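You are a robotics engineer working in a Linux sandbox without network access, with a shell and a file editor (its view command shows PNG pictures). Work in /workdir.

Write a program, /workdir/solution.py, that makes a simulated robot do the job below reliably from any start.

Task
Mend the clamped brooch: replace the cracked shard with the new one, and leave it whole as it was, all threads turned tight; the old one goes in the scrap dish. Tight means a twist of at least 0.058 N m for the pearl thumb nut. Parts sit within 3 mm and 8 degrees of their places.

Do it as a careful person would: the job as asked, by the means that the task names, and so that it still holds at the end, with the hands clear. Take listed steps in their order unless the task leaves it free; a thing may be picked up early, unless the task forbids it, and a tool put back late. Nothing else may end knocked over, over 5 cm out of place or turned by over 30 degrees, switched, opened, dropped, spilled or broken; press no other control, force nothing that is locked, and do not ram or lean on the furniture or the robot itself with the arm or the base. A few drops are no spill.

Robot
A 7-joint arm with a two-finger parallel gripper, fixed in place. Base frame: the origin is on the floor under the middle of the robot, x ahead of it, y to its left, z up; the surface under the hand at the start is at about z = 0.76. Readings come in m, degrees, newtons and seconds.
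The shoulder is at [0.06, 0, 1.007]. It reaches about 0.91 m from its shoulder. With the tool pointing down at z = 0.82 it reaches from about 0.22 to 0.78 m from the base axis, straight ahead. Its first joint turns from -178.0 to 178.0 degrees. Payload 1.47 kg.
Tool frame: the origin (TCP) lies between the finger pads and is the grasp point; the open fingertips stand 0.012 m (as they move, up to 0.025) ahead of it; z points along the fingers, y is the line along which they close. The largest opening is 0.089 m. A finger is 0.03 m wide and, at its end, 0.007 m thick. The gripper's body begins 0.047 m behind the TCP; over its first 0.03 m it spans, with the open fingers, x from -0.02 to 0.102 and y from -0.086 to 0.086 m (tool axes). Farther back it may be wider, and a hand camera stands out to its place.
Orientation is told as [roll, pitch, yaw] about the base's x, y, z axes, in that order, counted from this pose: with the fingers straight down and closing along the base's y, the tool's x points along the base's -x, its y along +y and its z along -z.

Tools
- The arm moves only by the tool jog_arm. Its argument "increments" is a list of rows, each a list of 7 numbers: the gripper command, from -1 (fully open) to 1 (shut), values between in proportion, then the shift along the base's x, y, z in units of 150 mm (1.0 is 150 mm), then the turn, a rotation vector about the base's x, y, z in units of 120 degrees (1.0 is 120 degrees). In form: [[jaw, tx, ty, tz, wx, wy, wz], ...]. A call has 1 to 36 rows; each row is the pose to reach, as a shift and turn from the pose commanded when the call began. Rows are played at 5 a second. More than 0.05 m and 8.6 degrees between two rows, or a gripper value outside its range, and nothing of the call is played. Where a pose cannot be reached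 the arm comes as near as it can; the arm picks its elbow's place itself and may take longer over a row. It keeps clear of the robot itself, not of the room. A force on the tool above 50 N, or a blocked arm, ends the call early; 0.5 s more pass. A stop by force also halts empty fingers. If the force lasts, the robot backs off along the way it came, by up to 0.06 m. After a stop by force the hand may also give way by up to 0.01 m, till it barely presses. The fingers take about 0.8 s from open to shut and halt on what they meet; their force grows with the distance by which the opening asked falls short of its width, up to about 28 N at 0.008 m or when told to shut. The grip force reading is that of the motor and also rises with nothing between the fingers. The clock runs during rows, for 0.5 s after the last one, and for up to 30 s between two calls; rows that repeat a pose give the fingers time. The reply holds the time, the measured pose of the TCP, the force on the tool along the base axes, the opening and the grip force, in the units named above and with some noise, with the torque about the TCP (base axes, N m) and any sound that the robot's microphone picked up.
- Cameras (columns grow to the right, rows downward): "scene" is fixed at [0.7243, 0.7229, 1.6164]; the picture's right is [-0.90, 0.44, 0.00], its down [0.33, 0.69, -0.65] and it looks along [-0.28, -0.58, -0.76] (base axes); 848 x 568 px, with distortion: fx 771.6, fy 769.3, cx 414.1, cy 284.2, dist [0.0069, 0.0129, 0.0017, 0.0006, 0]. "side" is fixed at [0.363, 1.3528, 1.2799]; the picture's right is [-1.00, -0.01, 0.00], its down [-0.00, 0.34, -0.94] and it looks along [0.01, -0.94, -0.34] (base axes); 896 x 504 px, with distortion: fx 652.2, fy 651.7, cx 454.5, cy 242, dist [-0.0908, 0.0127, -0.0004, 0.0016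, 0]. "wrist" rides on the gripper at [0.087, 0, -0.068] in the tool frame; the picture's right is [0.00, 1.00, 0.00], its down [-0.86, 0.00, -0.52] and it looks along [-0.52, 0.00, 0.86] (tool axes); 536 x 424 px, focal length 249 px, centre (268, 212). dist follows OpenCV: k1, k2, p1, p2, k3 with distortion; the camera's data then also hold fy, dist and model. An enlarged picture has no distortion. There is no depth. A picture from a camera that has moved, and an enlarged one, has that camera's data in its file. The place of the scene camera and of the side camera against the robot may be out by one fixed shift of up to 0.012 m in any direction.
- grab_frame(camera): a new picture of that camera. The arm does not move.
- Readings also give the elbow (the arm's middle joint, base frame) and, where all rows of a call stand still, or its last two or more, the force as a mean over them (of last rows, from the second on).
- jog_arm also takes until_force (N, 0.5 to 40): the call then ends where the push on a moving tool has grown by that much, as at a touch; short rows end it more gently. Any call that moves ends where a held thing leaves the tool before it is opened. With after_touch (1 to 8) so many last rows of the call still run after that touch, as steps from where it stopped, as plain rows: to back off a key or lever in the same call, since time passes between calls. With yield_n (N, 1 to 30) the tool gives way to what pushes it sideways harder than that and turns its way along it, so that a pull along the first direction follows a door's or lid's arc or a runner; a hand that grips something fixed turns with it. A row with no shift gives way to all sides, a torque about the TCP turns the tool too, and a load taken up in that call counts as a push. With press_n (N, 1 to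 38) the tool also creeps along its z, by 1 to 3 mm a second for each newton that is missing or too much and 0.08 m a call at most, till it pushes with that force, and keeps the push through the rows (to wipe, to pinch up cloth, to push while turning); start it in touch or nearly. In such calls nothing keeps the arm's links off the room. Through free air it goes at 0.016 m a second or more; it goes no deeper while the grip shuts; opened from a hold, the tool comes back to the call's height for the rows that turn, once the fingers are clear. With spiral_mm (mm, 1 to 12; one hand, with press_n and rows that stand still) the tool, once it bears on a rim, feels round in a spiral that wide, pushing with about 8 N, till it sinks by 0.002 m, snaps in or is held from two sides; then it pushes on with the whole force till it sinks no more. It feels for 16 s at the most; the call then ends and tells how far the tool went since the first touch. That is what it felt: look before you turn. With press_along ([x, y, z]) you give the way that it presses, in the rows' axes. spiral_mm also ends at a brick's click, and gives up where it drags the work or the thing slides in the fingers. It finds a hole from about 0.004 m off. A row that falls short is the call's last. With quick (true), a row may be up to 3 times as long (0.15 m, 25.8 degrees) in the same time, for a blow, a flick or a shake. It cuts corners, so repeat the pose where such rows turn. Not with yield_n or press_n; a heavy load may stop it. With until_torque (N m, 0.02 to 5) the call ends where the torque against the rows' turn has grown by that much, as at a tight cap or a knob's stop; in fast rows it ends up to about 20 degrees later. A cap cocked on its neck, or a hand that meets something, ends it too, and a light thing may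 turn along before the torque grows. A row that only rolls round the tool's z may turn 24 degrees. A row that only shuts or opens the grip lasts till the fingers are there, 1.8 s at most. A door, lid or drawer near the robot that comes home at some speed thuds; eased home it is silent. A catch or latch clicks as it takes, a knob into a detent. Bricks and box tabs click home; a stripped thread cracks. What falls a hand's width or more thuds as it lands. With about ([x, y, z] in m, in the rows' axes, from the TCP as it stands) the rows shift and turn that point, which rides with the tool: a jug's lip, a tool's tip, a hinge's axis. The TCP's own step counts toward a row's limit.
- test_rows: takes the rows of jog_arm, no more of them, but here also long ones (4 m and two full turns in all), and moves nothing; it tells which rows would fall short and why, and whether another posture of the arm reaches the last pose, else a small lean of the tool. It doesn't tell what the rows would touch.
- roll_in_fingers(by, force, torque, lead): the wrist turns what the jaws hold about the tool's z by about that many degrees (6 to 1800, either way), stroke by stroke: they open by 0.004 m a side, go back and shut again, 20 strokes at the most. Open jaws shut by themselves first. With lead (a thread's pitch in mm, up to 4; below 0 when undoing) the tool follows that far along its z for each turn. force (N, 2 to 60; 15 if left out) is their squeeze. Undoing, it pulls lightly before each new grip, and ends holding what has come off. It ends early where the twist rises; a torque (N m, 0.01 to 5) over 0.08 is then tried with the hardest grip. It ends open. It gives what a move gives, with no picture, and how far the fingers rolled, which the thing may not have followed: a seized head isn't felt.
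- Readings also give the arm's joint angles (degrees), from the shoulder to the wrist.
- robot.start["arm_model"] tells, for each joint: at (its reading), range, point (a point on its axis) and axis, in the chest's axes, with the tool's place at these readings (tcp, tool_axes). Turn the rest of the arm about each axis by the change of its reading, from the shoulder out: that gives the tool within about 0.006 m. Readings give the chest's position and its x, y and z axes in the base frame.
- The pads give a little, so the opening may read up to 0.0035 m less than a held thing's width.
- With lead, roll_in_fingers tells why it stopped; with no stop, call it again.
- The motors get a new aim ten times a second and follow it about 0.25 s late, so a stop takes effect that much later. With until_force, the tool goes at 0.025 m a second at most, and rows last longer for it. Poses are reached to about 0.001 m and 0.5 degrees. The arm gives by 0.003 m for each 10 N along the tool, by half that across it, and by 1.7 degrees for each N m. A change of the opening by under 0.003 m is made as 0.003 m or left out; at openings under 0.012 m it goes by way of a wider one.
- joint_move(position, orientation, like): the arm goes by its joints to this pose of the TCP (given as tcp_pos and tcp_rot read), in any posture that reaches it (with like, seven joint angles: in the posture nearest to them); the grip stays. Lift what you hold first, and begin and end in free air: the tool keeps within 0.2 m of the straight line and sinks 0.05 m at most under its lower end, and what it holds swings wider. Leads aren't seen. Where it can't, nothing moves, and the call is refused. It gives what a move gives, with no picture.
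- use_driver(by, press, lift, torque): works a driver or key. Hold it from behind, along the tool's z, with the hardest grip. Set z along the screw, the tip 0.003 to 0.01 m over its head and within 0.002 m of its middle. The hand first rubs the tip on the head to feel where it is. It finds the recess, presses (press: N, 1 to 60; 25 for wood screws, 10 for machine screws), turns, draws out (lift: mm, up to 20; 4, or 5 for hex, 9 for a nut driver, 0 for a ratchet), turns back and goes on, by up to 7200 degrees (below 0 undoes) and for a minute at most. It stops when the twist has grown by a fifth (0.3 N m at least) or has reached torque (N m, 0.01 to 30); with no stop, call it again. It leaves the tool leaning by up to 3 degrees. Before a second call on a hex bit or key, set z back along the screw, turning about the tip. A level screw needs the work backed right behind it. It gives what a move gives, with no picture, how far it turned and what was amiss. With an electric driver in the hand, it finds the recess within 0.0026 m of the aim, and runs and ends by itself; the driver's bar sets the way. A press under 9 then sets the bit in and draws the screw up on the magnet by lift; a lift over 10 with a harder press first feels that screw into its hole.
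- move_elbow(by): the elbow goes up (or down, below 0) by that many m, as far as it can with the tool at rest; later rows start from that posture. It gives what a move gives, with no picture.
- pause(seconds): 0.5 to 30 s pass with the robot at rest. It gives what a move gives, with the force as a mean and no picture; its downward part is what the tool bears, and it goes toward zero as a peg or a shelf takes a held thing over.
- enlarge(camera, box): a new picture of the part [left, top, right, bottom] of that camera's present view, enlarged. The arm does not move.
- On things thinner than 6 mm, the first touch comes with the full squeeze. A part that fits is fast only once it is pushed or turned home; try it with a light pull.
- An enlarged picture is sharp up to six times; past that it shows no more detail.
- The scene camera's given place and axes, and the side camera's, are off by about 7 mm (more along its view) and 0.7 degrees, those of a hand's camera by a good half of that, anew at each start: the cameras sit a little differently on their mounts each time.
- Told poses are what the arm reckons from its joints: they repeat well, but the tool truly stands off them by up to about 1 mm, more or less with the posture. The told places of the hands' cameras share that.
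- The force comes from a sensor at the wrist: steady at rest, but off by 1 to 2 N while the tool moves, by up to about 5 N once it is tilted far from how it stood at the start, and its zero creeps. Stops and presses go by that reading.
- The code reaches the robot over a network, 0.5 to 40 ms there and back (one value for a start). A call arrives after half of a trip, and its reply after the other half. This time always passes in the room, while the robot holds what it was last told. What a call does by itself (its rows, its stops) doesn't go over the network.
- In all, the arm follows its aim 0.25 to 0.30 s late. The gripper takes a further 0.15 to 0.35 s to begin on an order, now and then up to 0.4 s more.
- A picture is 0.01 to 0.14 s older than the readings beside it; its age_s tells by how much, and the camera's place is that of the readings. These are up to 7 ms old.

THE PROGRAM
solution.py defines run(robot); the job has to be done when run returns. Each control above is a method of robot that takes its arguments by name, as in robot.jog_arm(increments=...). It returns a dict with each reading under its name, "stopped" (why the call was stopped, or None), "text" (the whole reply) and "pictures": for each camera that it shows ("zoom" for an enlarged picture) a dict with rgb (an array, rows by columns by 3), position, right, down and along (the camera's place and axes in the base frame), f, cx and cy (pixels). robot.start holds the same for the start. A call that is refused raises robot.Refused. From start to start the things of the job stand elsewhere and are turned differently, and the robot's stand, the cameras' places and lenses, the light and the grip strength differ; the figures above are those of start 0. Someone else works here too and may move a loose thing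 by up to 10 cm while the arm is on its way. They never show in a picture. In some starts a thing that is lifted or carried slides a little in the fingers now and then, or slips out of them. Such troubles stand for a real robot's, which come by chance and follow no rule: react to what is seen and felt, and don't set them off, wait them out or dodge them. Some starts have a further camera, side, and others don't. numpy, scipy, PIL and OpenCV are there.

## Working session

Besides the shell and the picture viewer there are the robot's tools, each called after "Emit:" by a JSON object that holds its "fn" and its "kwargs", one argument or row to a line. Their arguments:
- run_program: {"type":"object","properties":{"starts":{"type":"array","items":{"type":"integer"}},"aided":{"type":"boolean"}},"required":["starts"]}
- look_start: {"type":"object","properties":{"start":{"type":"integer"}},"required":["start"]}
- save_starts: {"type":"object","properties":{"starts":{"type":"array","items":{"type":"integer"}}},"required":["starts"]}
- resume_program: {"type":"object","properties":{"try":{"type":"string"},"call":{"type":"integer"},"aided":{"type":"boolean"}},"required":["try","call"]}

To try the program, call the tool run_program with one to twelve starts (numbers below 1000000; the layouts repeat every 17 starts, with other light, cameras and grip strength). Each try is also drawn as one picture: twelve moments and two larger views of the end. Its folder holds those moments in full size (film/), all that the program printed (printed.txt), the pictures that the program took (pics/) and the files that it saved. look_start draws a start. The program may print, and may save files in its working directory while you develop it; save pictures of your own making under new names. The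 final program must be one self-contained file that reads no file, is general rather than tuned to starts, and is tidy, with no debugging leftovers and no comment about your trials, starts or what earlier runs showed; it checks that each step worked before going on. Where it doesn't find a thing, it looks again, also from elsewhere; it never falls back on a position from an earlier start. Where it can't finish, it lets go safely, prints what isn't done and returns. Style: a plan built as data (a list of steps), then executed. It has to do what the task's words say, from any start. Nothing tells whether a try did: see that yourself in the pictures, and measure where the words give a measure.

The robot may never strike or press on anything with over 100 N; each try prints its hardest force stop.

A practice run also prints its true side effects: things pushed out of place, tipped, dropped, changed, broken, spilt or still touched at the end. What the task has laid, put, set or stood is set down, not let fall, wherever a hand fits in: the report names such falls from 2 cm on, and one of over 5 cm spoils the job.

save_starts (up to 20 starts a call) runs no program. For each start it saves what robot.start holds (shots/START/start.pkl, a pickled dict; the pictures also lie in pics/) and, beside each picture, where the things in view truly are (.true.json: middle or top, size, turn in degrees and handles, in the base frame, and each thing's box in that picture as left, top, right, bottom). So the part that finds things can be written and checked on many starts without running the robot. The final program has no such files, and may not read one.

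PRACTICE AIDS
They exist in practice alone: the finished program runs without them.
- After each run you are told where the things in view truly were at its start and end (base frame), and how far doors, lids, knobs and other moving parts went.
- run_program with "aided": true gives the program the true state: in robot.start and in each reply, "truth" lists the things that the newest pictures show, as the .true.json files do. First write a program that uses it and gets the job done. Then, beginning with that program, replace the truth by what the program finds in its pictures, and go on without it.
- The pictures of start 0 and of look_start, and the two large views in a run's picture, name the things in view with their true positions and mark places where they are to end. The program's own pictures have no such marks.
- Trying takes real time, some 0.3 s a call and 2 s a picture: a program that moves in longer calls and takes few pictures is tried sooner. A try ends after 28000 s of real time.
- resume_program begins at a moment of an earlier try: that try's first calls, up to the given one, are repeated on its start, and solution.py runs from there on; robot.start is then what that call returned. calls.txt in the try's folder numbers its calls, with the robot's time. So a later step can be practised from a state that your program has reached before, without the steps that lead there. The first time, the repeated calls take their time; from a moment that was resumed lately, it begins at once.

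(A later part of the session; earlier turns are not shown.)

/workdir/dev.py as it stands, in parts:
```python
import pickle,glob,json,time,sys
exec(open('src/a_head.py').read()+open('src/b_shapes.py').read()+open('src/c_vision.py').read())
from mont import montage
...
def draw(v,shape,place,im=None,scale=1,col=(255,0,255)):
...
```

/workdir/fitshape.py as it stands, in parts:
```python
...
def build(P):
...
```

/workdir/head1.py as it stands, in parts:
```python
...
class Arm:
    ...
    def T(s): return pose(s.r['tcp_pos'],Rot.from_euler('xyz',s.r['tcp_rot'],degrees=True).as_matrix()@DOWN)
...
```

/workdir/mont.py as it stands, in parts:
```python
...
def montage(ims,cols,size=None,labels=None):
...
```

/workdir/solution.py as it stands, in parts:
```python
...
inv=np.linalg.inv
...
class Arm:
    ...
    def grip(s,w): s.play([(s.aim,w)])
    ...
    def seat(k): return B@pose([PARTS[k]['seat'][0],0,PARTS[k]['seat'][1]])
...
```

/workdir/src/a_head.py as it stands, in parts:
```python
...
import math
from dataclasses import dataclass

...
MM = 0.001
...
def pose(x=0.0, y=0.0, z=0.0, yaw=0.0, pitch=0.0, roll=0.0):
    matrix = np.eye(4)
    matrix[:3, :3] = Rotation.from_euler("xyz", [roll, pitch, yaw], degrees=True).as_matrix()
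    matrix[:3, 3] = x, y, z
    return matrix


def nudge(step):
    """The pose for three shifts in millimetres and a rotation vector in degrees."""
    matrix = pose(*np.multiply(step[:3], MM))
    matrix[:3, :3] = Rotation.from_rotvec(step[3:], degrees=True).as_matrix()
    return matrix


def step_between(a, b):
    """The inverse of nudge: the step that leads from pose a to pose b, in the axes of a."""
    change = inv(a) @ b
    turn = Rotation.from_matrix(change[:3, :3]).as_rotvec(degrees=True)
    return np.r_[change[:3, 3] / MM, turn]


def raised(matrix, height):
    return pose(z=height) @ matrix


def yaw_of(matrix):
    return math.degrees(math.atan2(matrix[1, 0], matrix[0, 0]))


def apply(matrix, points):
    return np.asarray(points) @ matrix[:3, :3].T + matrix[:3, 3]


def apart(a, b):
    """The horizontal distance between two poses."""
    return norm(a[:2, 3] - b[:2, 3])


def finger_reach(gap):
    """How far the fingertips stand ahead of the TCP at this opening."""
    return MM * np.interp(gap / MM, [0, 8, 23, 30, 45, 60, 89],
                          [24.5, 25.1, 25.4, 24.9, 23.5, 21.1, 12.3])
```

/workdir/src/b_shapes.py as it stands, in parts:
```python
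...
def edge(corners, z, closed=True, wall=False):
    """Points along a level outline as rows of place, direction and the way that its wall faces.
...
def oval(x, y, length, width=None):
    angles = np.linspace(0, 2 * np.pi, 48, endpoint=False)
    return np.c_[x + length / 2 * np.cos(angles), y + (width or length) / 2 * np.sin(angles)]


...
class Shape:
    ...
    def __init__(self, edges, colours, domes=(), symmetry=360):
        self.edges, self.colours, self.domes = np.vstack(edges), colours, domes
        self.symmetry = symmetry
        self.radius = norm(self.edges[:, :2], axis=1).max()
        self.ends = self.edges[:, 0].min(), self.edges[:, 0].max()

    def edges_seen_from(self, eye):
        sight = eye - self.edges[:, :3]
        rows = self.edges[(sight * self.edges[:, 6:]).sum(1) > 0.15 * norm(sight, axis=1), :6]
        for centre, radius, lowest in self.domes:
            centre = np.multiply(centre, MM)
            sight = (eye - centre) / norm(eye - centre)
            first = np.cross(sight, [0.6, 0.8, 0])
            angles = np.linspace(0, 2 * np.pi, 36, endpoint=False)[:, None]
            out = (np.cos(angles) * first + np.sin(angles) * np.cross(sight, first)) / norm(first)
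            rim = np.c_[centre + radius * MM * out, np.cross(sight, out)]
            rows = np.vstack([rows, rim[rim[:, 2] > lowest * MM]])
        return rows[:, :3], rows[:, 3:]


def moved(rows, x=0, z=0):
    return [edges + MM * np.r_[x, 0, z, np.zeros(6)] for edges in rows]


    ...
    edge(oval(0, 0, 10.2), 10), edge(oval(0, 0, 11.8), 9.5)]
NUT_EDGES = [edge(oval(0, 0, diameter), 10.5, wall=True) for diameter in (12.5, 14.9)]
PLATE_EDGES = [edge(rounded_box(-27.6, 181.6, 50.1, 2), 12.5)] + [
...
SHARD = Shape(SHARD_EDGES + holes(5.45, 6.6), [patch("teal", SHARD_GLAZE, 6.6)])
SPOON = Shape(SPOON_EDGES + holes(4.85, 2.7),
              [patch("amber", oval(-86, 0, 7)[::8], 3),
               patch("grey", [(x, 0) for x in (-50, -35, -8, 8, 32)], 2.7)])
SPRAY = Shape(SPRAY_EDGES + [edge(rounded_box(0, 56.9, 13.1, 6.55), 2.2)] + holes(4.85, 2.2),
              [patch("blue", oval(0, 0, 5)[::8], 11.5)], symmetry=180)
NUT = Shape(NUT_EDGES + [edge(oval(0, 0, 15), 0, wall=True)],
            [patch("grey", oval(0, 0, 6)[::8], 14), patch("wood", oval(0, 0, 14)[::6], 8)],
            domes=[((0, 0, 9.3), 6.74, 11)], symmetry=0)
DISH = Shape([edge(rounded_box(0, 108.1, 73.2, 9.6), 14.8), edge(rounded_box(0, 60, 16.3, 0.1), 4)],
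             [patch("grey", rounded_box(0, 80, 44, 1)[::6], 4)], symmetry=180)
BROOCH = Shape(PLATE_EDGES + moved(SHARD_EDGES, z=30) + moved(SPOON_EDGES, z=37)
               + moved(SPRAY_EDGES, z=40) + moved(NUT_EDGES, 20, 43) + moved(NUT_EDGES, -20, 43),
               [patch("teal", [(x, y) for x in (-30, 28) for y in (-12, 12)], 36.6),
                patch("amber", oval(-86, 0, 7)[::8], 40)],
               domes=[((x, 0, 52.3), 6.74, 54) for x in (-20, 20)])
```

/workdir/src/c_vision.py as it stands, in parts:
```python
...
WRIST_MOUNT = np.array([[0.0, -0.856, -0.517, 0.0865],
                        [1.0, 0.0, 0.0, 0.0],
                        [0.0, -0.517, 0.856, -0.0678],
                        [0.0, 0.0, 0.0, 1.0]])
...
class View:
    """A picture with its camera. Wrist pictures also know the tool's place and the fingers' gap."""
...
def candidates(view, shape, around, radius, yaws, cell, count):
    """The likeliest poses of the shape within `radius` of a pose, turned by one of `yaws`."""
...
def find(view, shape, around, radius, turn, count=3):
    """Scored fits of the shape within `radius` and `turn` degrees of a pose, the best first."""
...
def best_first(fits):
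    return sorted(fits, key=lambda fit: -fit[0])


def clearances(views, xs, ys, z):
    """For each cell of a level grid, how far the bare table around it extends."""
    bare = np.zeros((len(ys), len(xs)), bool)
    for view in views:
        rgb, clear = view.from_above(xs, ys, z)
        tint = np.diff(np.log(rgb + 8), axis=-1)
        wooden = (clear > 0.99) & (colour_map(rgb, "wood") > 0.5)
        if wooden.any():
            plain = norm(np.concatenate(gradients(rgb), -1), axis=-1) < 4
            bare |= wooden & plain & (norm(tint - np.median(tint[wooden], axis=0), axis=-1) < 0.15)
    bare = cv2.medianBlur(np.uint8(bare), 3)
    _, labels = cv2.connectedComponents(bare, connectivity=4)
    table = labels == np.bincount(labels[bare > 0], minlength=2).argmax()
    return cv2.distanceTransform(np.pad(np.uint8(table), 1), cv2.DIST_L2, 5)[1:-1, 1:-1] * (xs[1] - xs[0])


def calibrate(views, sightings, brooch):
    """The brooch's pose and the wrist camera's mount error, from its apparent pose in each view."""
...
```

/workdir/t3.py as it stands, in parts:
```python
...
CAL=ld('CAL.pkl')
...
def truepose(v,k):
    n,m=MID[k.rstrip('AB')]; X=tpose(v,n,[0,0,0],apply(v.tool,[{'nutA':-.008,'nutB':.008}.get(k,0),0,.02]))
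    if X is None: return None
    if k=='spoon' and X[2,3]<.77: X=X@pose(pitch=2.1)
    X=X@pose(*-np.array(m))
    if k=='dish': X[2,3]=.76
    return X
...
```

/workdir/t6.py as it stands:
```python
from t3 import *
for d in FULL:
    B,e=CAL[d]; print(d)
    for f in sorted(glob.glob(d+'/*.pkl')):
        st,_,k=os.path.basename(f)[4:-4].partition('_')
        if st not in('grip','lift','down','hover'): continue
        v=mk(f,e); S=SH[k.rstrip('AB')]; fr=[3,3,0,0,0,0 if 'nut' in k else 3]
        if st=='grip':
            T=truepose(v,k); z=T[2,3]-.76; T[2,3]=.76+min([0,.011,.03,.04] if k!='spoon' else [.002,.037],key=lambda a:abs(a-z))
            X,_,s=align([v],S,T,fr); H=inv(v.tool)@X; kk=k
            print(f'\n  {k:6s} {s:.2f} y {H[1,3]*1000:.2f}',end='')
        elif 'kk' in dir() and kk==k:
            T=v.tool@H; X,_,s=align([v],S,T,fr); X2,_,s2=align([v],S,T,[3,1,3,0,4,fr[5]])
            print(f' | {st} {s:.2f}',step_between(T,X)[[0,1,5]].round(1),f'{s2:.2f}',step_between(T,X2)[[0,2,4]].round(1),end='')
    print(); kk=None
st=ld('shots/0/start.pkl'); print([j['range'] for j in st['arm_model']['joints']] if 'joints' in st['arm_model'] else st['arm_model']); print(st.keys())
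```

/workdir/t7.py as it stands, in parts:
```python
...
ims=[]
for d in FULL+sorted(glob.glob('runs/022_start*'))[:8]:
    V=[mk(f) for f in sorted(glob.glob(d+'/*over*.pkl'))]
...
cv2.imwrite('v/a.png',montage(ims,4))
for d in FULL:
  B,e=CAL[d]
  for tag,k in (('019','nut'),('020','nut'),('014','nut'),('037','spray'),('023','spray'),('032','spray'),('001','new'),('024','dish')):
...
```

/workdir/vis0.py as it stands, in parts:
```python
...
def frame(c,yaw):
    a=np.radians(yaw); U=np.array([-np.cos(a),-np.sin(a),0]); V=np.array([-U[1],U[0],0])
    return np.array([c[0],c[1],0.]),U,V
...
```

View /workdir/v/a.png

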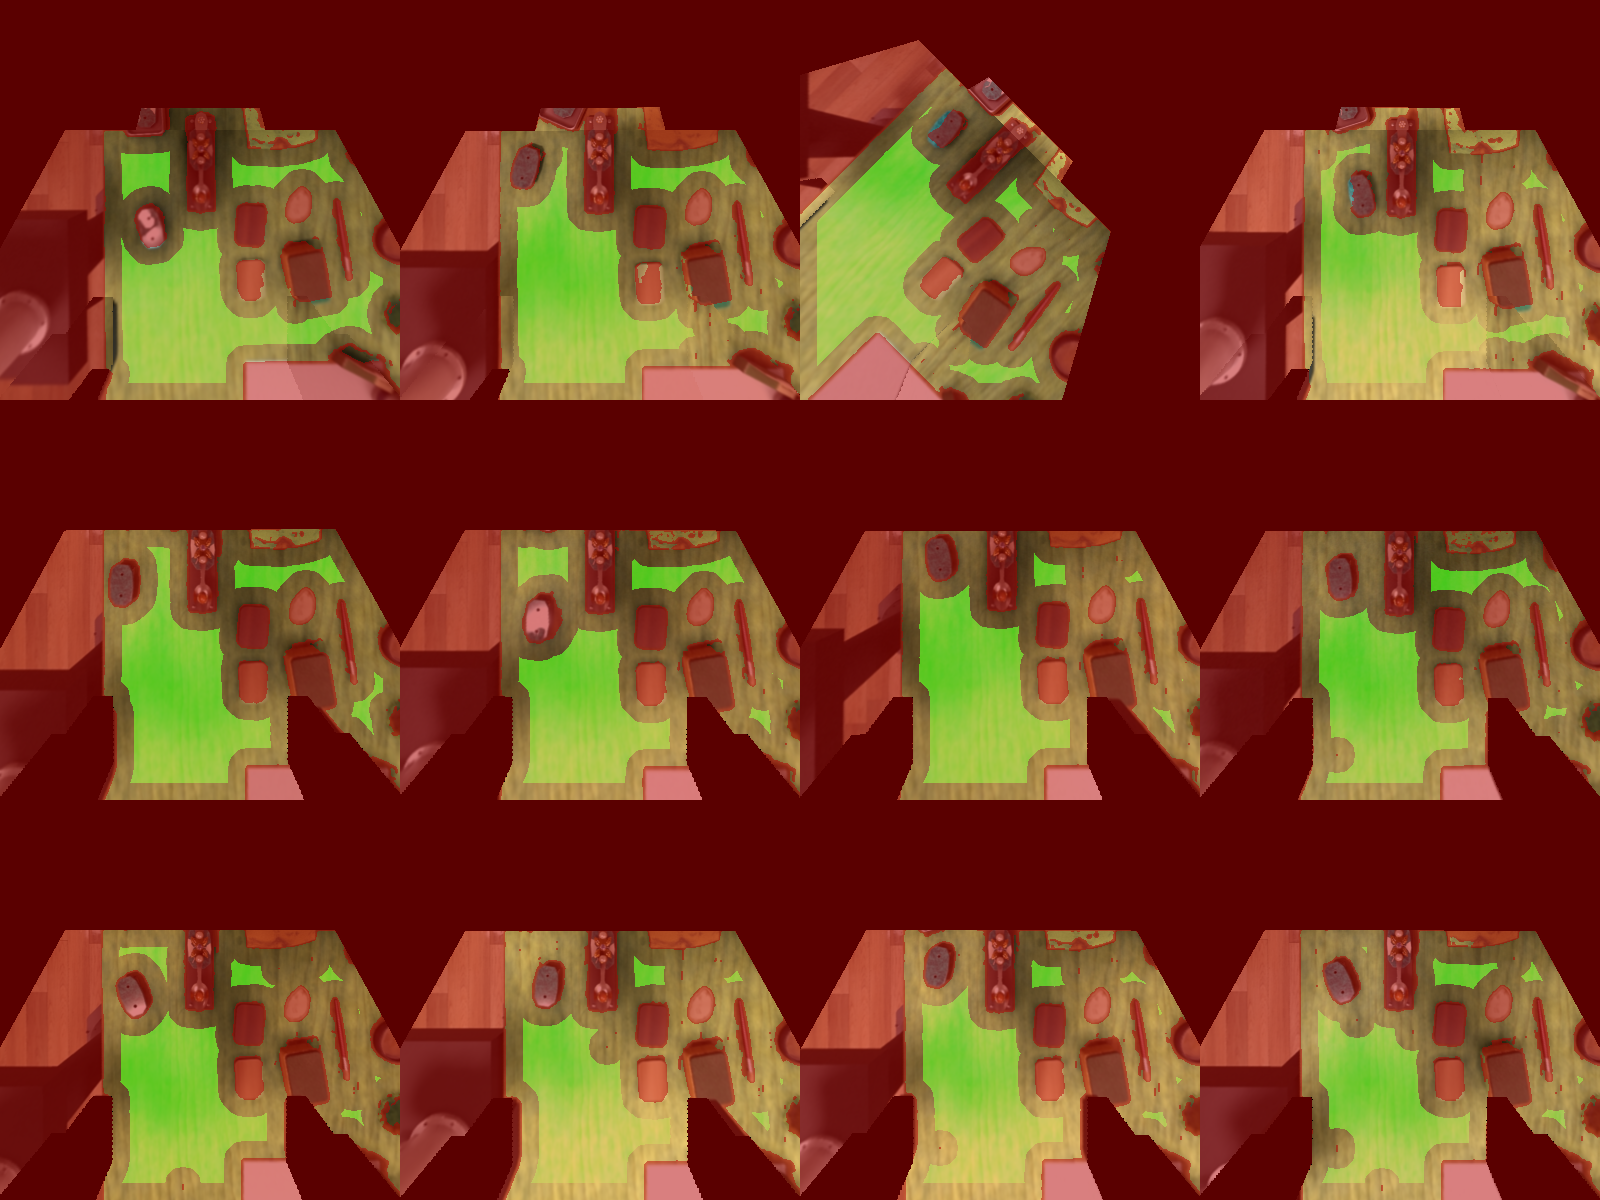

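```bash
cd /workdir && export OMP_NUM_THREADS=1 OPENBLAS_NUM_THREADS=1 && python3 - <<'E'
s=open('src/b_shapes.py').read()
s=s.replace('''            first = np.cross(sight, [0.6, 0.8, 0])
''','''            beside = norm(np.cross(rows[:, :3] - centre, sight), axis=1) > (radius + 0.3) * MM
            rows = rows[beside | ((rows[:, :3] - centre) @ sight > 2 * MM)]
            first = np.cross(sight, [0.6, 0.8, 0])
''')
s=s.replace('''NUT_EDGES = [edge(oval(0, 0, diameter), 10.5, wall=True) for diameter in (12.5, 14.9)]''','''NUT_EDGES = [edge(oval(0, 0, 12.5), 10.5), edge(oval(0, 0, 14.9), 10.5)]''')
open('src/b_shapes.py','w').write(s)
s=open('src/c_vision.py').read()
s=s.replace("bare = cv2.medianBlur(np.uint8(bare), 3)","bare = cv2.medianBlur(np.uint8(bare), 5)")
open('src/c_vision.py','w').write(s)
s=open('t7.py').read()
s=s[:s.index('for d in FULL+')]+s[s.index('for d in FULL:\n'):]
s+='''
ims=[]
d=FULL[0]; B,e=CAL[d]
for tag in('008','010','047','050'):
    v=mk(glob.glob(f'{d}/{tag}*pkl')[0],e); T=truepose(v,v.name[-8:-4]); 
    if T[2,3]<.765: T[2,3]=.76
    s,X=find(v,NUT,T,.005,0)[0]; print(s); ims.append(draw(v,NUT,X,scale=1.5)[100:500,200:600])
cv2.imwrite('v/a.png',montage(ims,4))
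'''
open('t7.py','w').write(s)
E
python3 t7.py; python3 t6.py | grep nut | sed 's/\. /.0/g; s/  */ /g'
```

```text
 019nut *0.57 0.40 0.36 020nut *0.62 *0.49 0.39 014nut 0.70 0.43 0.43 037spray *0.55 0.26 0.21 023spray *0.59 0.25 0.18 032spray *0.48 *0.32 *0.26 001new *0.80 *0.49 0.43 024dish *0.91 0.60 *0.57
 019nut *0.62 0.40 0.39 020nut *0.67 *0.61 0.25 014nut 0.71 0.45 0.35 037spray *0.67 0.25 0.21 023spray *0.65 *0.23 0.23 032spray 0.23 0.22 0.17 001new 0.22 0.20 0.20 024dish *0.93 0.64 0.60
 019nut *0.61 0.42 0.39 020nut *0.61 *0.55 0.27 014nut 0.66 0.49 0.34 037spray *0.67 0.24 0.19 023spray *0.67 0.25 0.24 032spray 0.26 0.22 0.20 001new 0.41 0.37 0.36 024dish *0.94 0.65 0.60
 019nut *0.70 0.39 0.25 020nut *0.68 *0.61 0.28 014nut 0.69 0.43 0.25 037spray *0.68 0.23 0.20 023spray *0.68 0.27 *0.25 032spray 0.26 0.20 0.16 001new *0.82 0.49 0.43 024dish *0.84 0.58 0.56
0.94409068139948
0.961024685536937
0.9580891518194621
0.8791303980323274
 nutB 0.93 y 0.08 | lift 0.87 [-0.1 0.0 -0.0] 0.86 [-0.1 0.1 0.5] | hover 0.88 [-0.0 0.0 0.] 0.89 [-0.3 -0.4 0.3]
 nutA 0.97 y -0.01 | lift 0.97 [ 0.1 -0.0 0.0] 0.97 [ 0.1 -0.1 -0.0] | hover 0.91 [0.1 0.0 0.0] 0.91 [ 0.5 -0.5 0.2]
 nutB 0.95 y -0.26 | lift 0.90 [-0.0 0.0-0.] 0.89 [-0.1 -0.1 -0.3] | hover 0.95 [-0.0 0.0 0.] 0.95 [-0.2 -0.2 -0.0]
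 nutA 0.98 y -0.22 | lift 0.99 [-0.0 0.0-0.] 0.99 [ 0.1 0.0 -0.4] | hover 0.88 [-0.0 0.0-0.] 0.88 [-0.2 -0.2 -0.4]
 nutB 0.93 y 0.37 | lift 0.89 [-0.0 0.1 -0.0] 0.88 [ 0.0 -0.2 -0.0] | hover 0.88 [-0.1 0.0 0.0] 0.89 [ 0.0 -0.2 -0.1]
 nutA 0.97 y 0.32 | lift 0.98 [ 0.0 0.1 -0.0] 0.97 [ 0.1 -0.0 -0.3] | hover 0.93 [-0.0 0.1 -0.0] 0.93 [-0.0 -0.1 -0.1]
 nutB 0.95 y -0.10 | lift 0.95 [-0.0 0.1 -0.0] 0.95 [-0.0 -0.0 -0.1] | hover 0.95 [-0.0 0.0 0.] 0.96 [-0.2 -0.2 -0.0]
 nutA 0.97 y -0.02 | lift 0.98 [ 0.0 0.0-0.] 0.98 [-0.1 0.1 0.2] | hover 0.94 [0.00.00.] 0.94 [-0.1 0.0 0.3]
```

View /workdir/v/a.png

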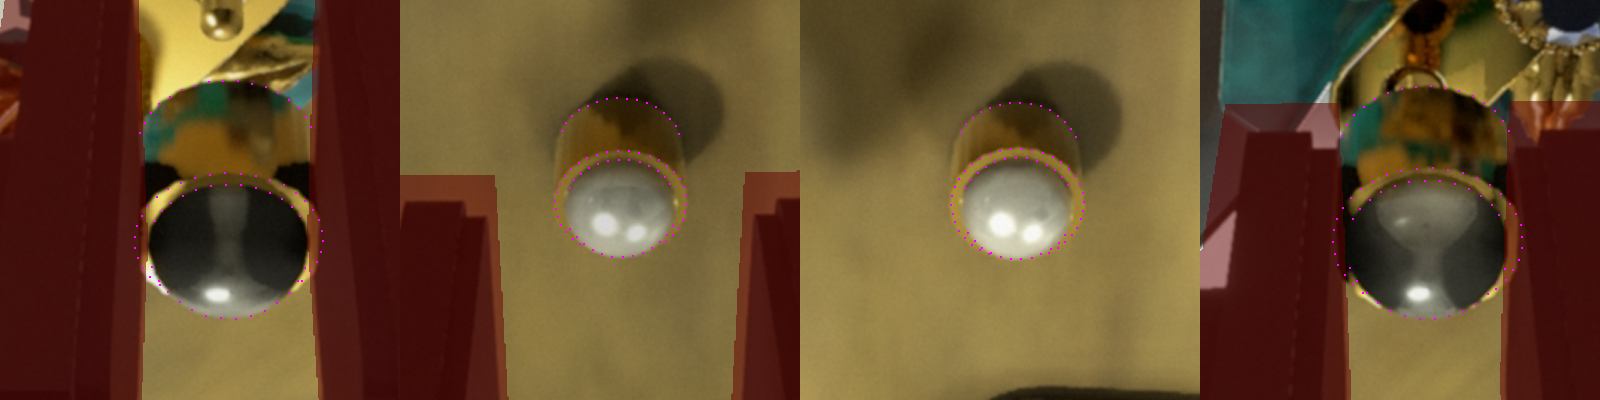

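```bash
cd /workdir && cat > src/d_arm.py <<'E'

# ---------------------------------------------------------------- the arm

WIDE_OPEN = 0.089
FINGERS_DOWN = pose(roll=180)


class Setback(Exception):
    """A step went wrong in a way that another attempt may mend."""


class Arm:
    """Moves the tool to absolute poses and takes pictures with the wrist camera."""

    def __init__(self, robot):
        self.robot, self.reading = robot, robot.start
        self.aim = self.commanded = self.tool
        self.gap = WIDE_OPEN
        self.mount_error = np.zeros(6)
        lens = robot.start["pictures"]["wrist"]
        self.focal, self.picture_size = lens["f"], np.array(lens["rgb"].shape[1::-1])

    @property
    def tool(self):
        roll, pitch, yaw = self.reading["tcp_rot"]
        return pose(*self.reading["tcp_pos"], yaw, pitch, roll) @ pose(pitch=180)

    @property
    def width(self):
        return self.reading["width"]

    def height_over(self, target):
        return self.tool[2, 3] - target[2, 3]

    def play(self, rows, quick=False, **limits):
        """Play rows of pose and gap. Returns whether one of the limits ended them early."""
        start = self.commanded
        increments = [np.r_[1 - 2 * gap / WIDE_OPEN, (target - start)[:3, 3] / 0.15,
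                            start[:3, :3] @ step_between(start, target)[3:] / 120].tolist()
                      for target, gap in rows]
        self.reading = self.robot.jog_arm(increments=increments, quick=quick, **limits)
        stopped = self.reading["stopped"]
        self.aim, self.gap = rows[-1]
        if stopped and "row's line" in stopped:
            self.aim = raised(self.aim, self.height_over(self.aim))
        elif stopped:
            self.aim = self.tool
        self.commanded = self.aim
        if stopped and (not limits or "left the tool" in stopped):
            raise Setback(stopped)
        return bool(stopped)

    def move(self, target, stride=0.04, **limits):
        """Go to a pose in a straight line, by at most `stride` a row."""
        start, step = self.aim, step_between(self.aim, target)
        count = max(1, math.ceil(norm(step[:3]) * MM / stride), math.ceil(norm(step[3:]) / 7.5))
        rows = [(start @ nudge(step * i / count), self.gap) for i in range(1, count + 1)]
        return any(self.play(rows[i:i + 36], **limits) for i in range(0, count, 36))

    def rise(self, height, stride=0.04):
        self.move(raised(self.aim, height), stride)

    def lower(self, depth, force=2):
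        """Go down gently. Returns whether something was touched."""
        return self.move(raised(self.aim, -depth), 1.2 * MM, until_force=force)

    def travel(self, target, clear_height):
        """Go to a pose in free air, crossing no lower than a height, and note how it was reached."""
        if apart(self.aim, target) > 5 * MM:
            for corner in (self.aim, target):
                if corner[2, 3] < clear_height - MM:
                    self.move(raised(corner, clear_height - corner[2, 3]))
        self.move(target)
        miss = step_between(self.commanded, self.tool)
        self.commanded = self.commanded @ nudge(miss * (1 if norm(miss) > 2 else 0.3))
        if norm(miss) > 2:
            self.move(target)

    def swing_to(self, target):
        """Go to a pose high in free air by the joints, ending with the elbow up."""
        angles = Rotation.from_matrix((target @ pose(pitch=180))[:3, :3]).as_euler("xyz", degrees=True)
        bearing = math.degrees(math.atan2(target[1, 3], target[0, 3]))
        self.reading = self.robot.joint_move(position=target[:3, 3].tolist(), orientation=angles.tolist(),
                                             like=[bearing, 20, 0, 100, 0, 60, 0])
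        self.aim = self.commanded = self.tool if self.reading["stopped"] else target

    def set_gap(self, gap):
        if gap != self.gap:
            self.play([(self.aim, gap)])

    def look(self, point, half_size):
        """A wrist picture, enlarged to show about `half_size` on each side of a point."""
        x, y, z = apply(inv(self.tool @ WRIST_MOUNT), point)
        size = self.picture_size
        half = size * np.clip(half_size * self.focal / z / size[1], 1 / 12, 1 / 2)
        centre = np.clip(size / 2 + np.array([x, y]) / z * self.focal, half, size - half)
        box = [round(side) for side in np.r_[centre - half, centre + half]]
        picture = self.robot.enlarge(camera="wrist", box=box)["pictures"]["zoom"]
        return View(picture, self.tool[:3, 3], self.width, self.mount_error)

E
cat > src/e_job.py <<'E'

# ---------------------------------------------------------------- the things

TABLE_HEIGHT = 0.76
STUD_TIPS = 50 * MM
TRAVEL_HEIGHT = 98 * MM
SHARD_REST = 10.7 * MM
DISH_FLOOR = 4 * MM
SURE, LIKELY = 0.6, 0.3

SWING = 40
STROKE_RISE = 0.7 * MM * 2 * SWING / 360
THREAD_LENGTH = 4.3 * MM
TIGHTENING_TORQUE, PROOF_TORQUE = 0.11, 0.08


def grasp(x, tips, gap, lean=0):
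    """The tool's pose on a part, from where the fingertips (their lower corner if leaning) are."""
    corner = pose(-15 * MM if lean else 0, 0, finger_reach(gap * MM))
    return pose(x * MM, 0, tips * MM) @ FINGERS_DOWN @ pose(pitch=lean) @ inv(corner)


@dataclass(eq=False)
class Thing:
    """A loose thing and where it was last seen. `lying` is its pose on a level surface."""
    name: str
    shape: Shape
    lying: np.ndarray = field(default_factory=pose)
    place: np.ndarray = None


@dataclass(eq=False)
class Part(Thing):
    """A part of the brooch.

    `seat` is its pose on the studs, `grasp` the tool's pose for taking it, and `hold` its pose in
    the tool's frame while it is held. A nut's `rise` is how far it is screwed up from its seat.
    """
    seat: np.ndarray = None
    grasp: np.ndarray = None
    width: float = 0.0
    opening: float = 0.0
    mounted: bool = True
    hold: np.ndarray = None
    rise: float = 0.0


def brooch_parts():
    """The parts, with their seats in the brooch's frame."""
    nuts = [Part(name, NUT, seat=pose(20 * side * MM, 0, 43 * MM), grasp=grasp(8 * side, 2.8, 15),
                 width=14.7 * MM, opening=21.5 * MM) for name, side in (("outer nut", 1), ("inner nut", -1))]
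    shards = [Part(name, SHARD, seat=pose(z=30 * MM), grasp=grasp(0, 1, 44), width=44 * MM,
                   opening=58 * MM, mounted=mounted)
              for name, mounted in (("cracked shard", True), ("new shard", False))]
    spray = Part("leaf spray", SPRAY, seat=pose(z=40 * MM), grasp=grasp(0, 3.5, 15), width=12 * MM,
                 opening=20 * MM)
    spoon = Part("spoon", SPOON, pose(z=2 * MM, pitch=2.1), seat=pose(z=37 * MM),
                 grasp=grasp(-57, -3, 8, lean=14), width=7 * MM, opening=18 * MM)
    return [*nuts, spray, spoon, *shards]


def viewpoint(place, height, back=0.0):
    """A tool pose for looking down on a place, drawn into the arm's reach if need be."""
    tool = pose(*place[:3, 3], yaw_of(place)) @ pose(-back, 0, height) @ FINGERS_DOWN
    distance = norm(tool[:2, 3])
    tool[:2, 3] *= np.clip(distance, 0.28, 0.76 - 0.3 * (tool[2, 3] - 0.82)) / distance
    return tool


def middle(shape, place):
    return apply(place, [np.mean(shape.ends), 0, 5 * MM])


# ---------------------------------------------------------------- the job

class Job:
    """What is known of the bench, and the steps that can be done on it."""

    def __init__(self, robot):
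        self.arm = Arm(robot)
        self.start = robot.start
        self.parts = brooch_parts()
        self.dish = Thing("scrap dish", DISH)
        self.things = {thing.name: thing for thing in [*self.parts, self.dish]}
        self.table = TABLE_HEIGHT
        self.brooch = self.held = self.room = None

    def travel(self, target):
        self.arm.travel(target, self.table + TRAVEL_HEIGHT)

    def reach(self, target):
        self.travel(target)
        if norm(step_between(self.arm.tool, target)) > 3:
            raise Setback("the arm cannot get there")

    def sight(self, shape, place, radius=4 * MM, turn=3):
        """Look for a shape near a pose from where the arm is. Returns the score and the pose."""
        view = self.arm.look(middle(shape, place), np.ptp(shape.ends) / 2 + radius + 10 * MM)
        return find(view, shape, place, radius, turn)[0]

    def overlook(self, shape, place, radius=12 * MM, turn=10):
        """Go over a pose and look for a shape there."""
        self.travel(viewpoint(place, 0.11, shape.ends[1]))
        if not self.held:
            self.arm.set_gap(WIDE_OPEN)
        return self.sight(shape, place, radius, turn)

    def scan(self, place, height):
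        """A wide picture of the table around a place."""
        self.travel(viewpoint(place, height))
        return self.arm.look(place[:3, 3], height)

    # ---- finding things

    def brooch_guesses(self):
        """Where the brooch may be: by the first pictures, then by looking around."""
        def guesses(views):
            bench = pose(0.3, 0, self.table)
            return [place for _, place in best_first(
                guess for view in views
                for guess in candidates(view, BROOCH, bench, 0.6, range(0, 360, 6), 3 * MM, 2)
                if 0.25 < norm(guess[1][:2, 3]) < 0.8)]

        pictures = self.start["pictures"]
        yield from guesses([View(pictures["scene"]),
                            View(pictures["wrist"], self.start["tcp_pos"], self.start["width"])])
        for bearing in (0, 45, -45):
            place = pose(yaw=bearing) @ pose(0.6, 0, self.table)
            self.arm.swing_to(viewpoint(place, 0.35))
            yield from guesses([self.arm.look(place[:3, 3], 1)])

    def find_brooch(self):
        for guess in self.brooch_guesses():
            try:
                self.arm.swing_to(viewpoint(guess, 0.22))
            except self.arm.robot.Refused:
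                continue
            score, place = self.sight(BROOCH, guess, 0.045, 14)
            if score > 0.4:
                self.brooch = place
                return
        raise Setback("the brooch is nowhere to be seen")

    def survey_table(self):
        """Map the bare table, feel its height, and note where the loose things seem to be."""
        views = [self.scan(self.brooch @ pose(along), 0.22) for along in (0.08, -0.04, -0.2)]
        xs, ys = (self.brooch[i, 3] + np.arange(-0.45, 0.45, 2 * MM) for i in (0, 1))
        self.room = xs, ys, clearances(views, xs, ys, self.table)
        for name, height in (("new shard", SHARD_REST), ("scrap dish", 0)):
            thing = self.things[name]
            thing.place = best_first(fit for view in views for fit in find(
                view, thing.shape, raised(self.brooch, height), 0.25, 180))[0][1]
        spot = self.free_spot(self.things["outer nut"])
        self.arm.set_gap(0)
        self.reach(spot @ pose(z=finger_reach(0) + 15 * MM) @ FINGERS_DOWN)
        if not self.arm.lower(30 * MM):
            raise Setback("the table is not where it seemed to be")
        self.table = self.brooch[2, 3] = self.arm.tool[2, 3] - finger_reach(0)

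    def measure_brooch(self):
        """Look at the brooch from several sides, which also shows how the camera is mounted."""
        views, sightings = [], []
        for yaw, ahead, height in ((0, 0.02, 0.16), (-70, -0.03, 0.12), (0, -0.06, 0.12),
                                   (70, -0.03, 0.12), (0, 0, 0.1)):
            self.travel(viewpoint(self.brooch @ pose(-0.015, yaw=yaw), height, -ahead))
            self.arm.set_gap(WIDE_OPEN)
            views.append(self.arm.look(apply(self.brooch, [-0.02, 0, 0.03]), 0.08))
            sightings.append(find(views[-1], BROOCH, self.brooch, 0.018, 4, count=1)[0][1])
        brooch, mount_error, score = calibrate(views, sightings, self.brooch)
        if score < 0.45:
            raise Setback("the views of the brooch do not agree")
        self.brooch, self.arm.mount_error = brooch, mount_error
        for part in self.parts:
            part.seat = brooch @ part.seat
            if part.mounted:
                part.place = part.seat

    def guesses(self, thing):
        """Where a thing may be: where it was, then wherever a search from all sides shows its like."""
        last = thing.place
        yield last
        for x, y in ((0, 0), (0, 0.14), (0, -0.14), (0.14, 0), (-0.14, 0)):
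            around = pose(*last[:2, 3], self.table, yaw_of(self.brooch)) @ pose(x, y)
            view = self.scan(around, 0.17)
            around = pose(*around[:3, 3], yaw_of(last))
            fits = [fit for level in (raised(around, last[2, 3] - self.table), around @ thing.lying)
                    for fit in find(view, thing.shape, level, 0.15, 180, count=5)]
            tried = []
            for score, place in best_first(fits)[:4]:
                others = [part.place for part in self.parts if part not in (thing, self.held)]
                if score > LIKELY and all(apart(place, other) > 12 * MM for other in others + tried):
                    tried.append(place)
                    yield place

    def locate(self, thing):
        """See from close above exactly where a loose thing is, searching for it if it has moved."""
        for guess in self.guesses(thing):
            guess = self.handiest(thing.shape, guess)
            score, place = self.overlook(thing.shape, guess)
            on_table = pose(*guess[:2, 3], self.table, yaw_of(guess)) @ thing.lying
            if guess[2, 3] > on_table[2, 3] + MM:
                score, place = best_first([(score, place), self.sight(thing.shape, on_table, 15 * MM, 10)])[0]
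            if score > SURE:
                thing.place = place
                return
        raise Setback(f"the {thing.name} is nowhere to be seen")

    def handiest(self, shape, place):
        """Of the poses in which a shape looks the same, the one turned most like the brooch."""
        turn = (yaw_of(self.brooch) - yaw_of(place) + 180) % 360 - 180
        return place @ pose(yaw=shape.symmetry * round(turn / shape.symmetry) if shape.symmetry else turn)

    def free_spot(self, part):
        """The nearest pose on bare table with room around the part for the fingers."""
        xs, ys, room = self.room
        grid = np.stack(np.meshgrid(xs, ys), -1)

        def spine(shape, place):
            along = np.linspace(*shape.ends, 12)
            return apply(place, np.c_[along, np.zeros((12, 2))])[:, :2]

        taken = [(spine(BROOCH, self.brooch), 0.04)] + [
            (spine(thing.shape, thing.place), thing.shape.half_width) for thing in self.things.values()
            if thing is not part and thing.place is not None]
        for points, half_width in taken:
            room = np.minimum(room, norm(grid[..., None, :] - points, axis=-1).min(-1) - half_width)
        steps = np.arange(-0.35, 0.35, 0.01)
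        offsets = sorted(((x, y) for x in steps for y in steps), key=lambda offset: math.hypot(*offset))
        for margin in (0.04, 0.025):
            for offset in offsets:
                spot = self.brooch @ pose(*offset)
                cells = np.int32((spine(part.shape, spot) - [xs[0], ys[0]]) / (xs[1] - xs[0]))
                columns, rows = np.clip(cells, 0, len(xs) - 1).T
                if 0.33 < norm(spot[:2, 3]) < 0.68 and room[rows, columns].min() > part.shape.half_width + margin:
                    return spot @ part.lying
        raise Setback(f"there is no room to put down the {part.name}")

    # ---- taking and carrying

    def close_on(self, part, place):
        """Lower the open fingers round a part, shut them, and see how it sits between them."""
        arm, target = self.arm, place @ part.grasp
        self.reach(raised(target, 24 * MM))
        arm.set_gap(part.opening)
        if arm.lower(24 * MM, 2.5):
            if arm.height_over(target) > 2 * MM:
                raise Setback(f"the fingers met something above the {part.name}")
            arm.rise(1 * MM)
        if not part.mounted:
            score, seen = self.sight(part.shape, place)
            if score < SURE or apart(seen, place) > 3 * MM:
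                raise Setback(f"the {part.name} has been moved")
        arm.set_gap(0)
        self.check_width(part)

    def check_width(self, part):
        if abs(self.arm.width - part.width) > 2 * MM:
            raise Setback(f"the {part.name} is not squarely between the fingers")

    def note_hold(self, part, place):
        """See a gripped part that still rests at a known height."""
        score, part.place = self.sight(part.shape, place)
        if score < SURE:
            part.place = place
            raise Setback(f"the {part.name} is not to be seen between the fingers")
        part.hold = inv(self.arm.tool) @ part.place

    def fetch(self, part):
        """Make sure that the part is in the fingers and clear of what it lay on."""
        if self.held is part:
            return
        if part.mounted and part.shape is NUT:
            self.unscrew(part)
        else:
            if not part.mounted:
                self.locate(part)
            self.close_on(part, part.place)
            self.note_hold(part, part.place)
            if part.mounted:
                part.seat = part.place
        self.held, part.mounted = part, False
        self.arm.rise(24 * MM, stride=3 * MM)
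        self.check_width(part)

    def has_slid(self, part):
        expected = self.arm.tool @ part.hold
        score, place = self.sight(part.shape, expected)
        return score < SURE or norm(step_between(expected, place)) > 1.0

    def set_down(self, part, place, opening=None):
        """Lower the held part until it is borne, then let go of it."""
        arm, target = self.arm, place @ inv(part.hold)
        self.reach(raised(target, 18 * MM))
        self.check_width(part)
        if not arm.lower(28 * MM):
            raise Setback(f"nothing bears the {part.name}")
        part.place = place if arm.height_over(target) < 3 * MM else raised(place, arm.height_over(target))
        self.let_go(opening or part.opening)

    def let_go(self, opening):
        self.arm.set_gap(opening)
        self.held = None
        self.arm.rise(30 * MM, stride=10 * MM)

    def lower_onto_studs(self, part, place):
        """Bring the held part down over the studs to a pose, feeling for the holes if it catches."""
        arm = self.arm
        hover = self.table + STUD_TIPS + 4 * MM - place[2, 3]
        target = place @ inv(part.hold)
        self.reach(raised(target, hover))
        self.check_width(part)
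        if self.has_slid(part):
            self.set_down(part, self.free_spot(part))
            raise Setback(f"the {part.name} slid in the fingers")
        touched = arm.lower(hover + 4 * MM, 3)
        if touched and arm.height_over(target) > 1.5 * MM:
            arm.play([(arm.aim, 0)] * 2, press_n=8, spiral_mm=3, press_along=[0, 0, -1])
        if not touched or abs(arm.height_over(target) + 0.8 * MM) > 2.3 * MM:
            arm.rise(hover - arm.height_over(target), stride=3 * MM)
            self.set_down(part, self.free_spot(part))
            raise Setback(f"the {part.name} did not go down over the studs")

    # ---- the nuts

    def on_stud(self, nut, angle):
        return nut.seat @ pose(z=max(nut.rise, 0), yaw=angle)

    def sweep(self, nut, way, gap, rows=4):
        """Rows that swing the fingers about the nut's axis; anticlockwise for way 1."""
        return [(self.on_stud(nut, way * angle) @ nut.grasp, gap)
                for angle in np.linspace(-SWING, SWING, rows + 1)]

    def spin(self, nut, way, strokes):
        """Turn the gripped nut on by some strokes, each with a new grip."""
        rows = []
        for _ in range(strokes):
            rows += self.sweep(nut, -way, nut.opening) + self.sweep(nut, way, 0)
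            nut.rise += way * STROKE_RISE
        self.arm.play(rows, quick=True)
        self.check_width(nut)

    def comes_free(self):
        """Pull lightly at the gripped nut, and stop pulling if the thread holds it."""
        arm = self.arm
        aim, before = arm.aim, arm.tool
        arm.play([(raised(aim, arm.height_over(aim) + 3 * MM), 0)] * 2)
        if arm.height_over(before) > 1.5 * MM:
            return True
        arm.move(aim)
        return False

    def unscrew(self, nut):
        self.close_on(nut, self.on_stud(nut, SWING))
        self.note_hold(nut, self.on_stud(nut, SWING))
        nut.seat[:2, 3] = nut.place[:2, 3]
        while not self.comes_free():
            if nut.rise > 2 * THREAD_LENGTH:
                raise Setback(f"the {nut.name} does not come off")
            self.spin(nut, 1, 3 if nut.rise + 5 * STROKE_RISE < THREAD_LENGTH else 1)

    def start_thread(self, nut):
        self.fetch(nut)
        nut.rise = THREAD_LENGTH
        self.lower_onto_studs(nut, self.on_stud(nut, SWING))
        self.arm.play(self.sweep(nut, -1, 0, rows=8))
        self.held, nut.mounted, nut.place = None, True, nut.seat
        self.spin(nut, -1, 2)
        if self.comes_free():
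            self.held, nut.mounted = nut, False
            self.arm.rise(15 * MM, stride=3 * MM)
            self.set_down(nut, self.free_spot(nut))
            raise Setback(f"the thread of the {nut.name} did not catch")

    def twist(self, nut, torque):
        """One slow stroke that ends at a torque. Returns the degrees turned, or None if it never did."""
        arm = self.arm
        arm.set_gap(nut.opening)
        rows = self.sweep(nut, -1, 0, rows=16)
        arm.move(rows[0][0])
        arm.set_gap(0)
        self.check_width(nut)
        start = arm.tool
        stopped = arm.play(rows[1:], until_torque=torque)
        turned = abs(step_between(start, arm.tool)[5])
        nut.rise -= STROKE_RISE * turned / (2 * SWING)
        return turned if stopped else None

    # ---- the steps of the plan

    def set_aside(self, part):
        self.fetch(part)
        self.set_down(part, self.free_spot(part))

    def scrap(self, part):
        self.fetch(part)
        self.locate(self.dish)
        floor = raised(self.dish.place, DISH_FLOOR)
        self.reach(raised(floor @ inv(part.hold), 40 * MM))
        if self.sight(DISH, self.dish.place)[0] < 0.5:
            raise Setback("the scrap dish has been moved")
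        self.set_down(part, floor, opening=part.width + 5 * MM)
        score, part.place = self.overlook(part.shape, floor, 25 * MM, 20)
        if score < SURE or self.sight(DISH, self.dish.place)[0] < 0.4:
            raise Setback(f"the {part.name} is not in the scrap dish")

    def mount(self, part):
        self.fetch(part)
        self.lower_onto_studs(part, part.seat)
        part.place = part.seat
        self.let_go(part.opening)
        score, place = self.overlook(part.shape, part.seat, 4 * MM, 4)
        if score < SURE or norm(step_between(part.seat, place)) > 2.5:
            raise Setback(f"the {part.name} does not sit in its place")
        part.mounted = True

    def screw_on(self, nut):
        if nut.mounted:
            self.close_on(nut, self.on_stud(nut, -SWING))
        else:
            self.start_thread(nut)
        while nut.rise > 4 * STROKE_RISE:
            self.spin(nut, -1, min(3, int(nut.rise / STROKE_RISE) - 3))
        for _ in range(10):
            if self.twist(nut, TIGHTENING_TORQUE) is not None:
                break
        self.let_go(nut.opening)

    def prove_tight(self, nut):
        """The nut has to stand on its seat and to withstand more than the twist asked for."""
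        self.close_on(nut, self.on_stud(nut, SWING))
        score, place = self.sight(NUT, nut.seat)
        if score < SURE or apart(place, nut.seat) > 1.5 * MM:
            raise Setback(f"the {nut.name} is not down on its seat")
        for _ in range(4):
            turned = self.twist(nut, PROOF_TORQUE)
            if turned is not None and turned < 6:
                self.let_go(nut.opening)
                return
            self.twist(nut, TIGHTENING_TORQUE)
        raise Setback(f"the {nut.name} does not get tight")

    def inspect(self):
        score, place = self.overlook(BROOCH, self.brooch, 5 * MM, 3)
        if score < 0.45 or norm(step_between(self.brooch, place)) > 3:
            raise Setback("the brooch does not look whole")

    # ---- after a setback, and at the end

    def recover(self):
        """Keep a part that is still held; else open the fingers and get clear."""
        arm, part = self.arm, self.held
        if part and arm.width > part.width - 2 * MM:
            return
        if part:
            part.place = pose(*(arm.tool @ part.hold)[:2, 3], self.table, yaw_of(arm.tool @ part.hold)) @ part.lying
        self.held = None
        arm.set_gap(min(max(arm.gap, arm.width + 6 * MM), WIDE_OPEN))
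        arm.rise(max(0, self.table + TRAVEL_HEIGHT - arm.aim[2, 3]), stride=0.015)

    def withdraw(self):
        """Put down whatever is held and lift the hand clear."""
        if self.held:
            self.set_down(self.held, self.free_spot(self.held))
        self.arm.rise(max(0, self.table + 0.16 - self.arm.aim[2, 3]))

E
cat > src/f_plan.py <<'E'

# ---------------------------------------------------------------- the plan

PLAN = [
    (Job.find_brooch,),
    (Job.survey_table,),
    (Job.measure_brooch,),
    (Job.locate, "new shard"),
    (Job.locate, "scrap dish"),
    (Job.set_aside, "outer nut"),
    (Job.set_aside, "inner nut"),
    (Job.set_aside, "leaf spray"),
    (Job.set_aside, "spoon"),
    (Job.scrap, "cracked shard"),
    (Job.mount, "new shard"),
    (Job.mount, "spoon"),
    (Job.mount, "leaf spray"),
    (Job.screw_on, "inner nut"),
    (Job.screw_on, "outer nut"),
    (Job.prove_tight, "inner nut"),
    (Job.prove_tight, "outer nut"),
    (Job.inspect,),
]
ATTEMPTS = 5


def describe(step):
    return " ".join([step[0].__name__.replace("_", " "), *step[1:]])


def carry_out(job, step):
    """Do one step, trying again after each setback. Returns whether it is done."""
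    action, *names = step
    for _ in range(ATTEMPTS):
        try:
            action(job, *(job.things[name] for name in names))
            return True
        except Setback as setback:
            print(f"{describe(step)}: {setback}")
            job.recover()
    return False


def run(robot):
    job, steps = Job(robot), list(PLAN)
    try:
        while steps and carry_out(job, steps[0]):
            steps.pop(0)
    except (Setback, robot.Refused) as trouble:
        print(f"{describe(steps[0])}: {trouble}")
    try:
        job.withdraw()
    except (Setback, robot.Refused) as trouble:
        print(f"withdraw: {trouble}")
    print("Not done: " + ", ".join(map(describe, steps)) if steps else "The brooch is mended.")
E
sed -i 's/from dataclasses import dataclass/from dataclasses import dataclass, field/' src/a_head.py
sed -i 's/        self.ends = self.edges\[:, 0\].min(), self.edges\[:, 0\].max()/&\n        self.half_width = abs(self.edges[:, 1]).max()/' src/b_shapes.py
cat > devwrap.py <<'E'


# ======== development wrapper
import pickle as _pk, base64 as _b64, traceback as _tb
_LOG = open('log.txt', 'w'); _N = [0, 0]
def log(*a): print(*a, file=_LOG, flush=True)
np.set_printoptions(suppress=True, precision=1, linewidth=200)
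class _Rb:
    def __init__(s, r): s._r = r; s.start = r.start; s.Refused = r.Refused; s.last = None
    def __getattr__(s, n):
        def f(**k):
            _N[0] += 1; r = getattr(s._r, n)(**k); s.last = r
            if 'sound' in r['text']: log('   SOUND', r['text'].replace('\n', '|')[-200:])
            return r
        return f
_play = Arm.play
def _p(s, rows, quick=False, **k):
    try: return _play(s, rows, quick, **k)
    finally:
        r = s.reading; log('   jog', _N[0], r['time'], len(rows), list(k), 'z', round((s.tool[2, 3] - .76) * 1000, 1), 'e', (s.tool - rows[-1][0])[:3, 3] * 1000, 'F', r['force'], 'w', r['width'], r['finger_force'], (r['stopped'] or '')[:110])
Arm.play = _p
_look = Arm.look
def _l(s, point, half):
    v = _look(s, point, half); _N[1] += 1
    _pk.dump(dict(s.robot.last['pictures']['zoom'], T=s.tool, gap=s.width, e=s.mount_error, truth=s.robot.last.get('truth')), open(f'{_N[1]:03d}.pkl', 'wb'))
    log('  LOOK', _N[1], 'call', _N[0]); return v
Arm.look = _l
_find = find
def find(view, shape, around, radius, turn, count=3):
    R = _find(view, shape, around, radius, turn, count)
    log('    find', [k for k in 'NUT SHARD SPOON SPRAY DISH BROOCH'.split() if globals()[k] is shape][0], [round(float(r[0]), 2) for r in R], R[0][1][:3, 3] * 1000, step_between(around, R[0][1])[[0, 1, 5]])
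    return R
def _state(job):
    return dict(things={n: {k: v for k, v in vars(t).items() if k not in ('shape', 'grasp', 'lying')} for n, t in job.things.items()}, table=job.table, brooch=job.brooch,
                held=job.held and job.held.name, room=job.room, arm={k: getattr(job.arm, k) for k in ('aim', 'commanded', 'gap', 'mount_error', 'focal', 'picture_size', 'reading')})
_co = carry_out
def carry_out(job, step):
    log('STEP', describe(step), 'after call', _N[0], job.arm.reading['time'])
    st = _state(job); st['arm']['reading'] = {k: v for k, v in st['arm']['reading'].items() if k != 'pictures'}
    _pk.dump(st, open(f'state{PLAN.index(step):02d}_{_N[0]}.pk', 'wb'))
    return _co(job, step)
_rec = Job.recover
def _r(s): log('SETBACK', _tb.format_exc().splitlines()[-1]); _rec(s)
Job.recover = _r
_run = run
def run(robot): _run(_Rb(robot))
E
cat > build.sh <<'E'
#!/bin/sh
# build.sh [dev]
cat src/a_head.py src/b_shapes.py src/c_vision.py src/d_arm.py src/e_job.py src/f_plan.py > solution.py
[ "$1" = dev ] && cat devwrap.py >> solution.py
python3 -m py_compile solution.py
E
chmod +x build.sh; ./build.sh dev; python3 -m pyflakes solution.py 2>&1 | head; wc -l src/*
```

```text
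python3.13: No module named pyflakes
   64 src/a_head.py
  113 src/b_shapes.py
  281 src/c_vision.py
  100 src/d_arm.py
  465 src/e_job.py
   55 src/f_plan.py
 1078 total
```

```bash
cd /workdir && python3 - <<'E'
s=open('src/e_job.py').read()
a='''        for name, height in (("new shard", SHARD_REST), ("scrap dish", 0)):
            thing = self.things[name]
            thing.place = best_first(fit for view in views for fit in find(
                view, thing.shape, raised(self.brooch, height), 0.25, 180))[0][1]
'''
s=s.replace(a,'')
s=s.replace('''        self.table = self.brooch[2, 3] = self.arm.tool[2, 3] - finger_reach(0)
''','''        self.table = self.brooch[2, 3] = self.arm.tool[2, 3] - finger_reach(0)
'''+a)
s=s.replace("self.on_stud(nut, way * angle) @ nut.grasp, gap)","self.on_stud(nut, way * angle) @ inv(nut.hold), gap)")
s=s.replace("self.sweep(nut, -1, 0, rows=8)","self.sweep(nut, -1, 0, rows=10)")
open('src/e_job.py','w').write(s)
E
./build.sh dev
```

```text
(no output)
```

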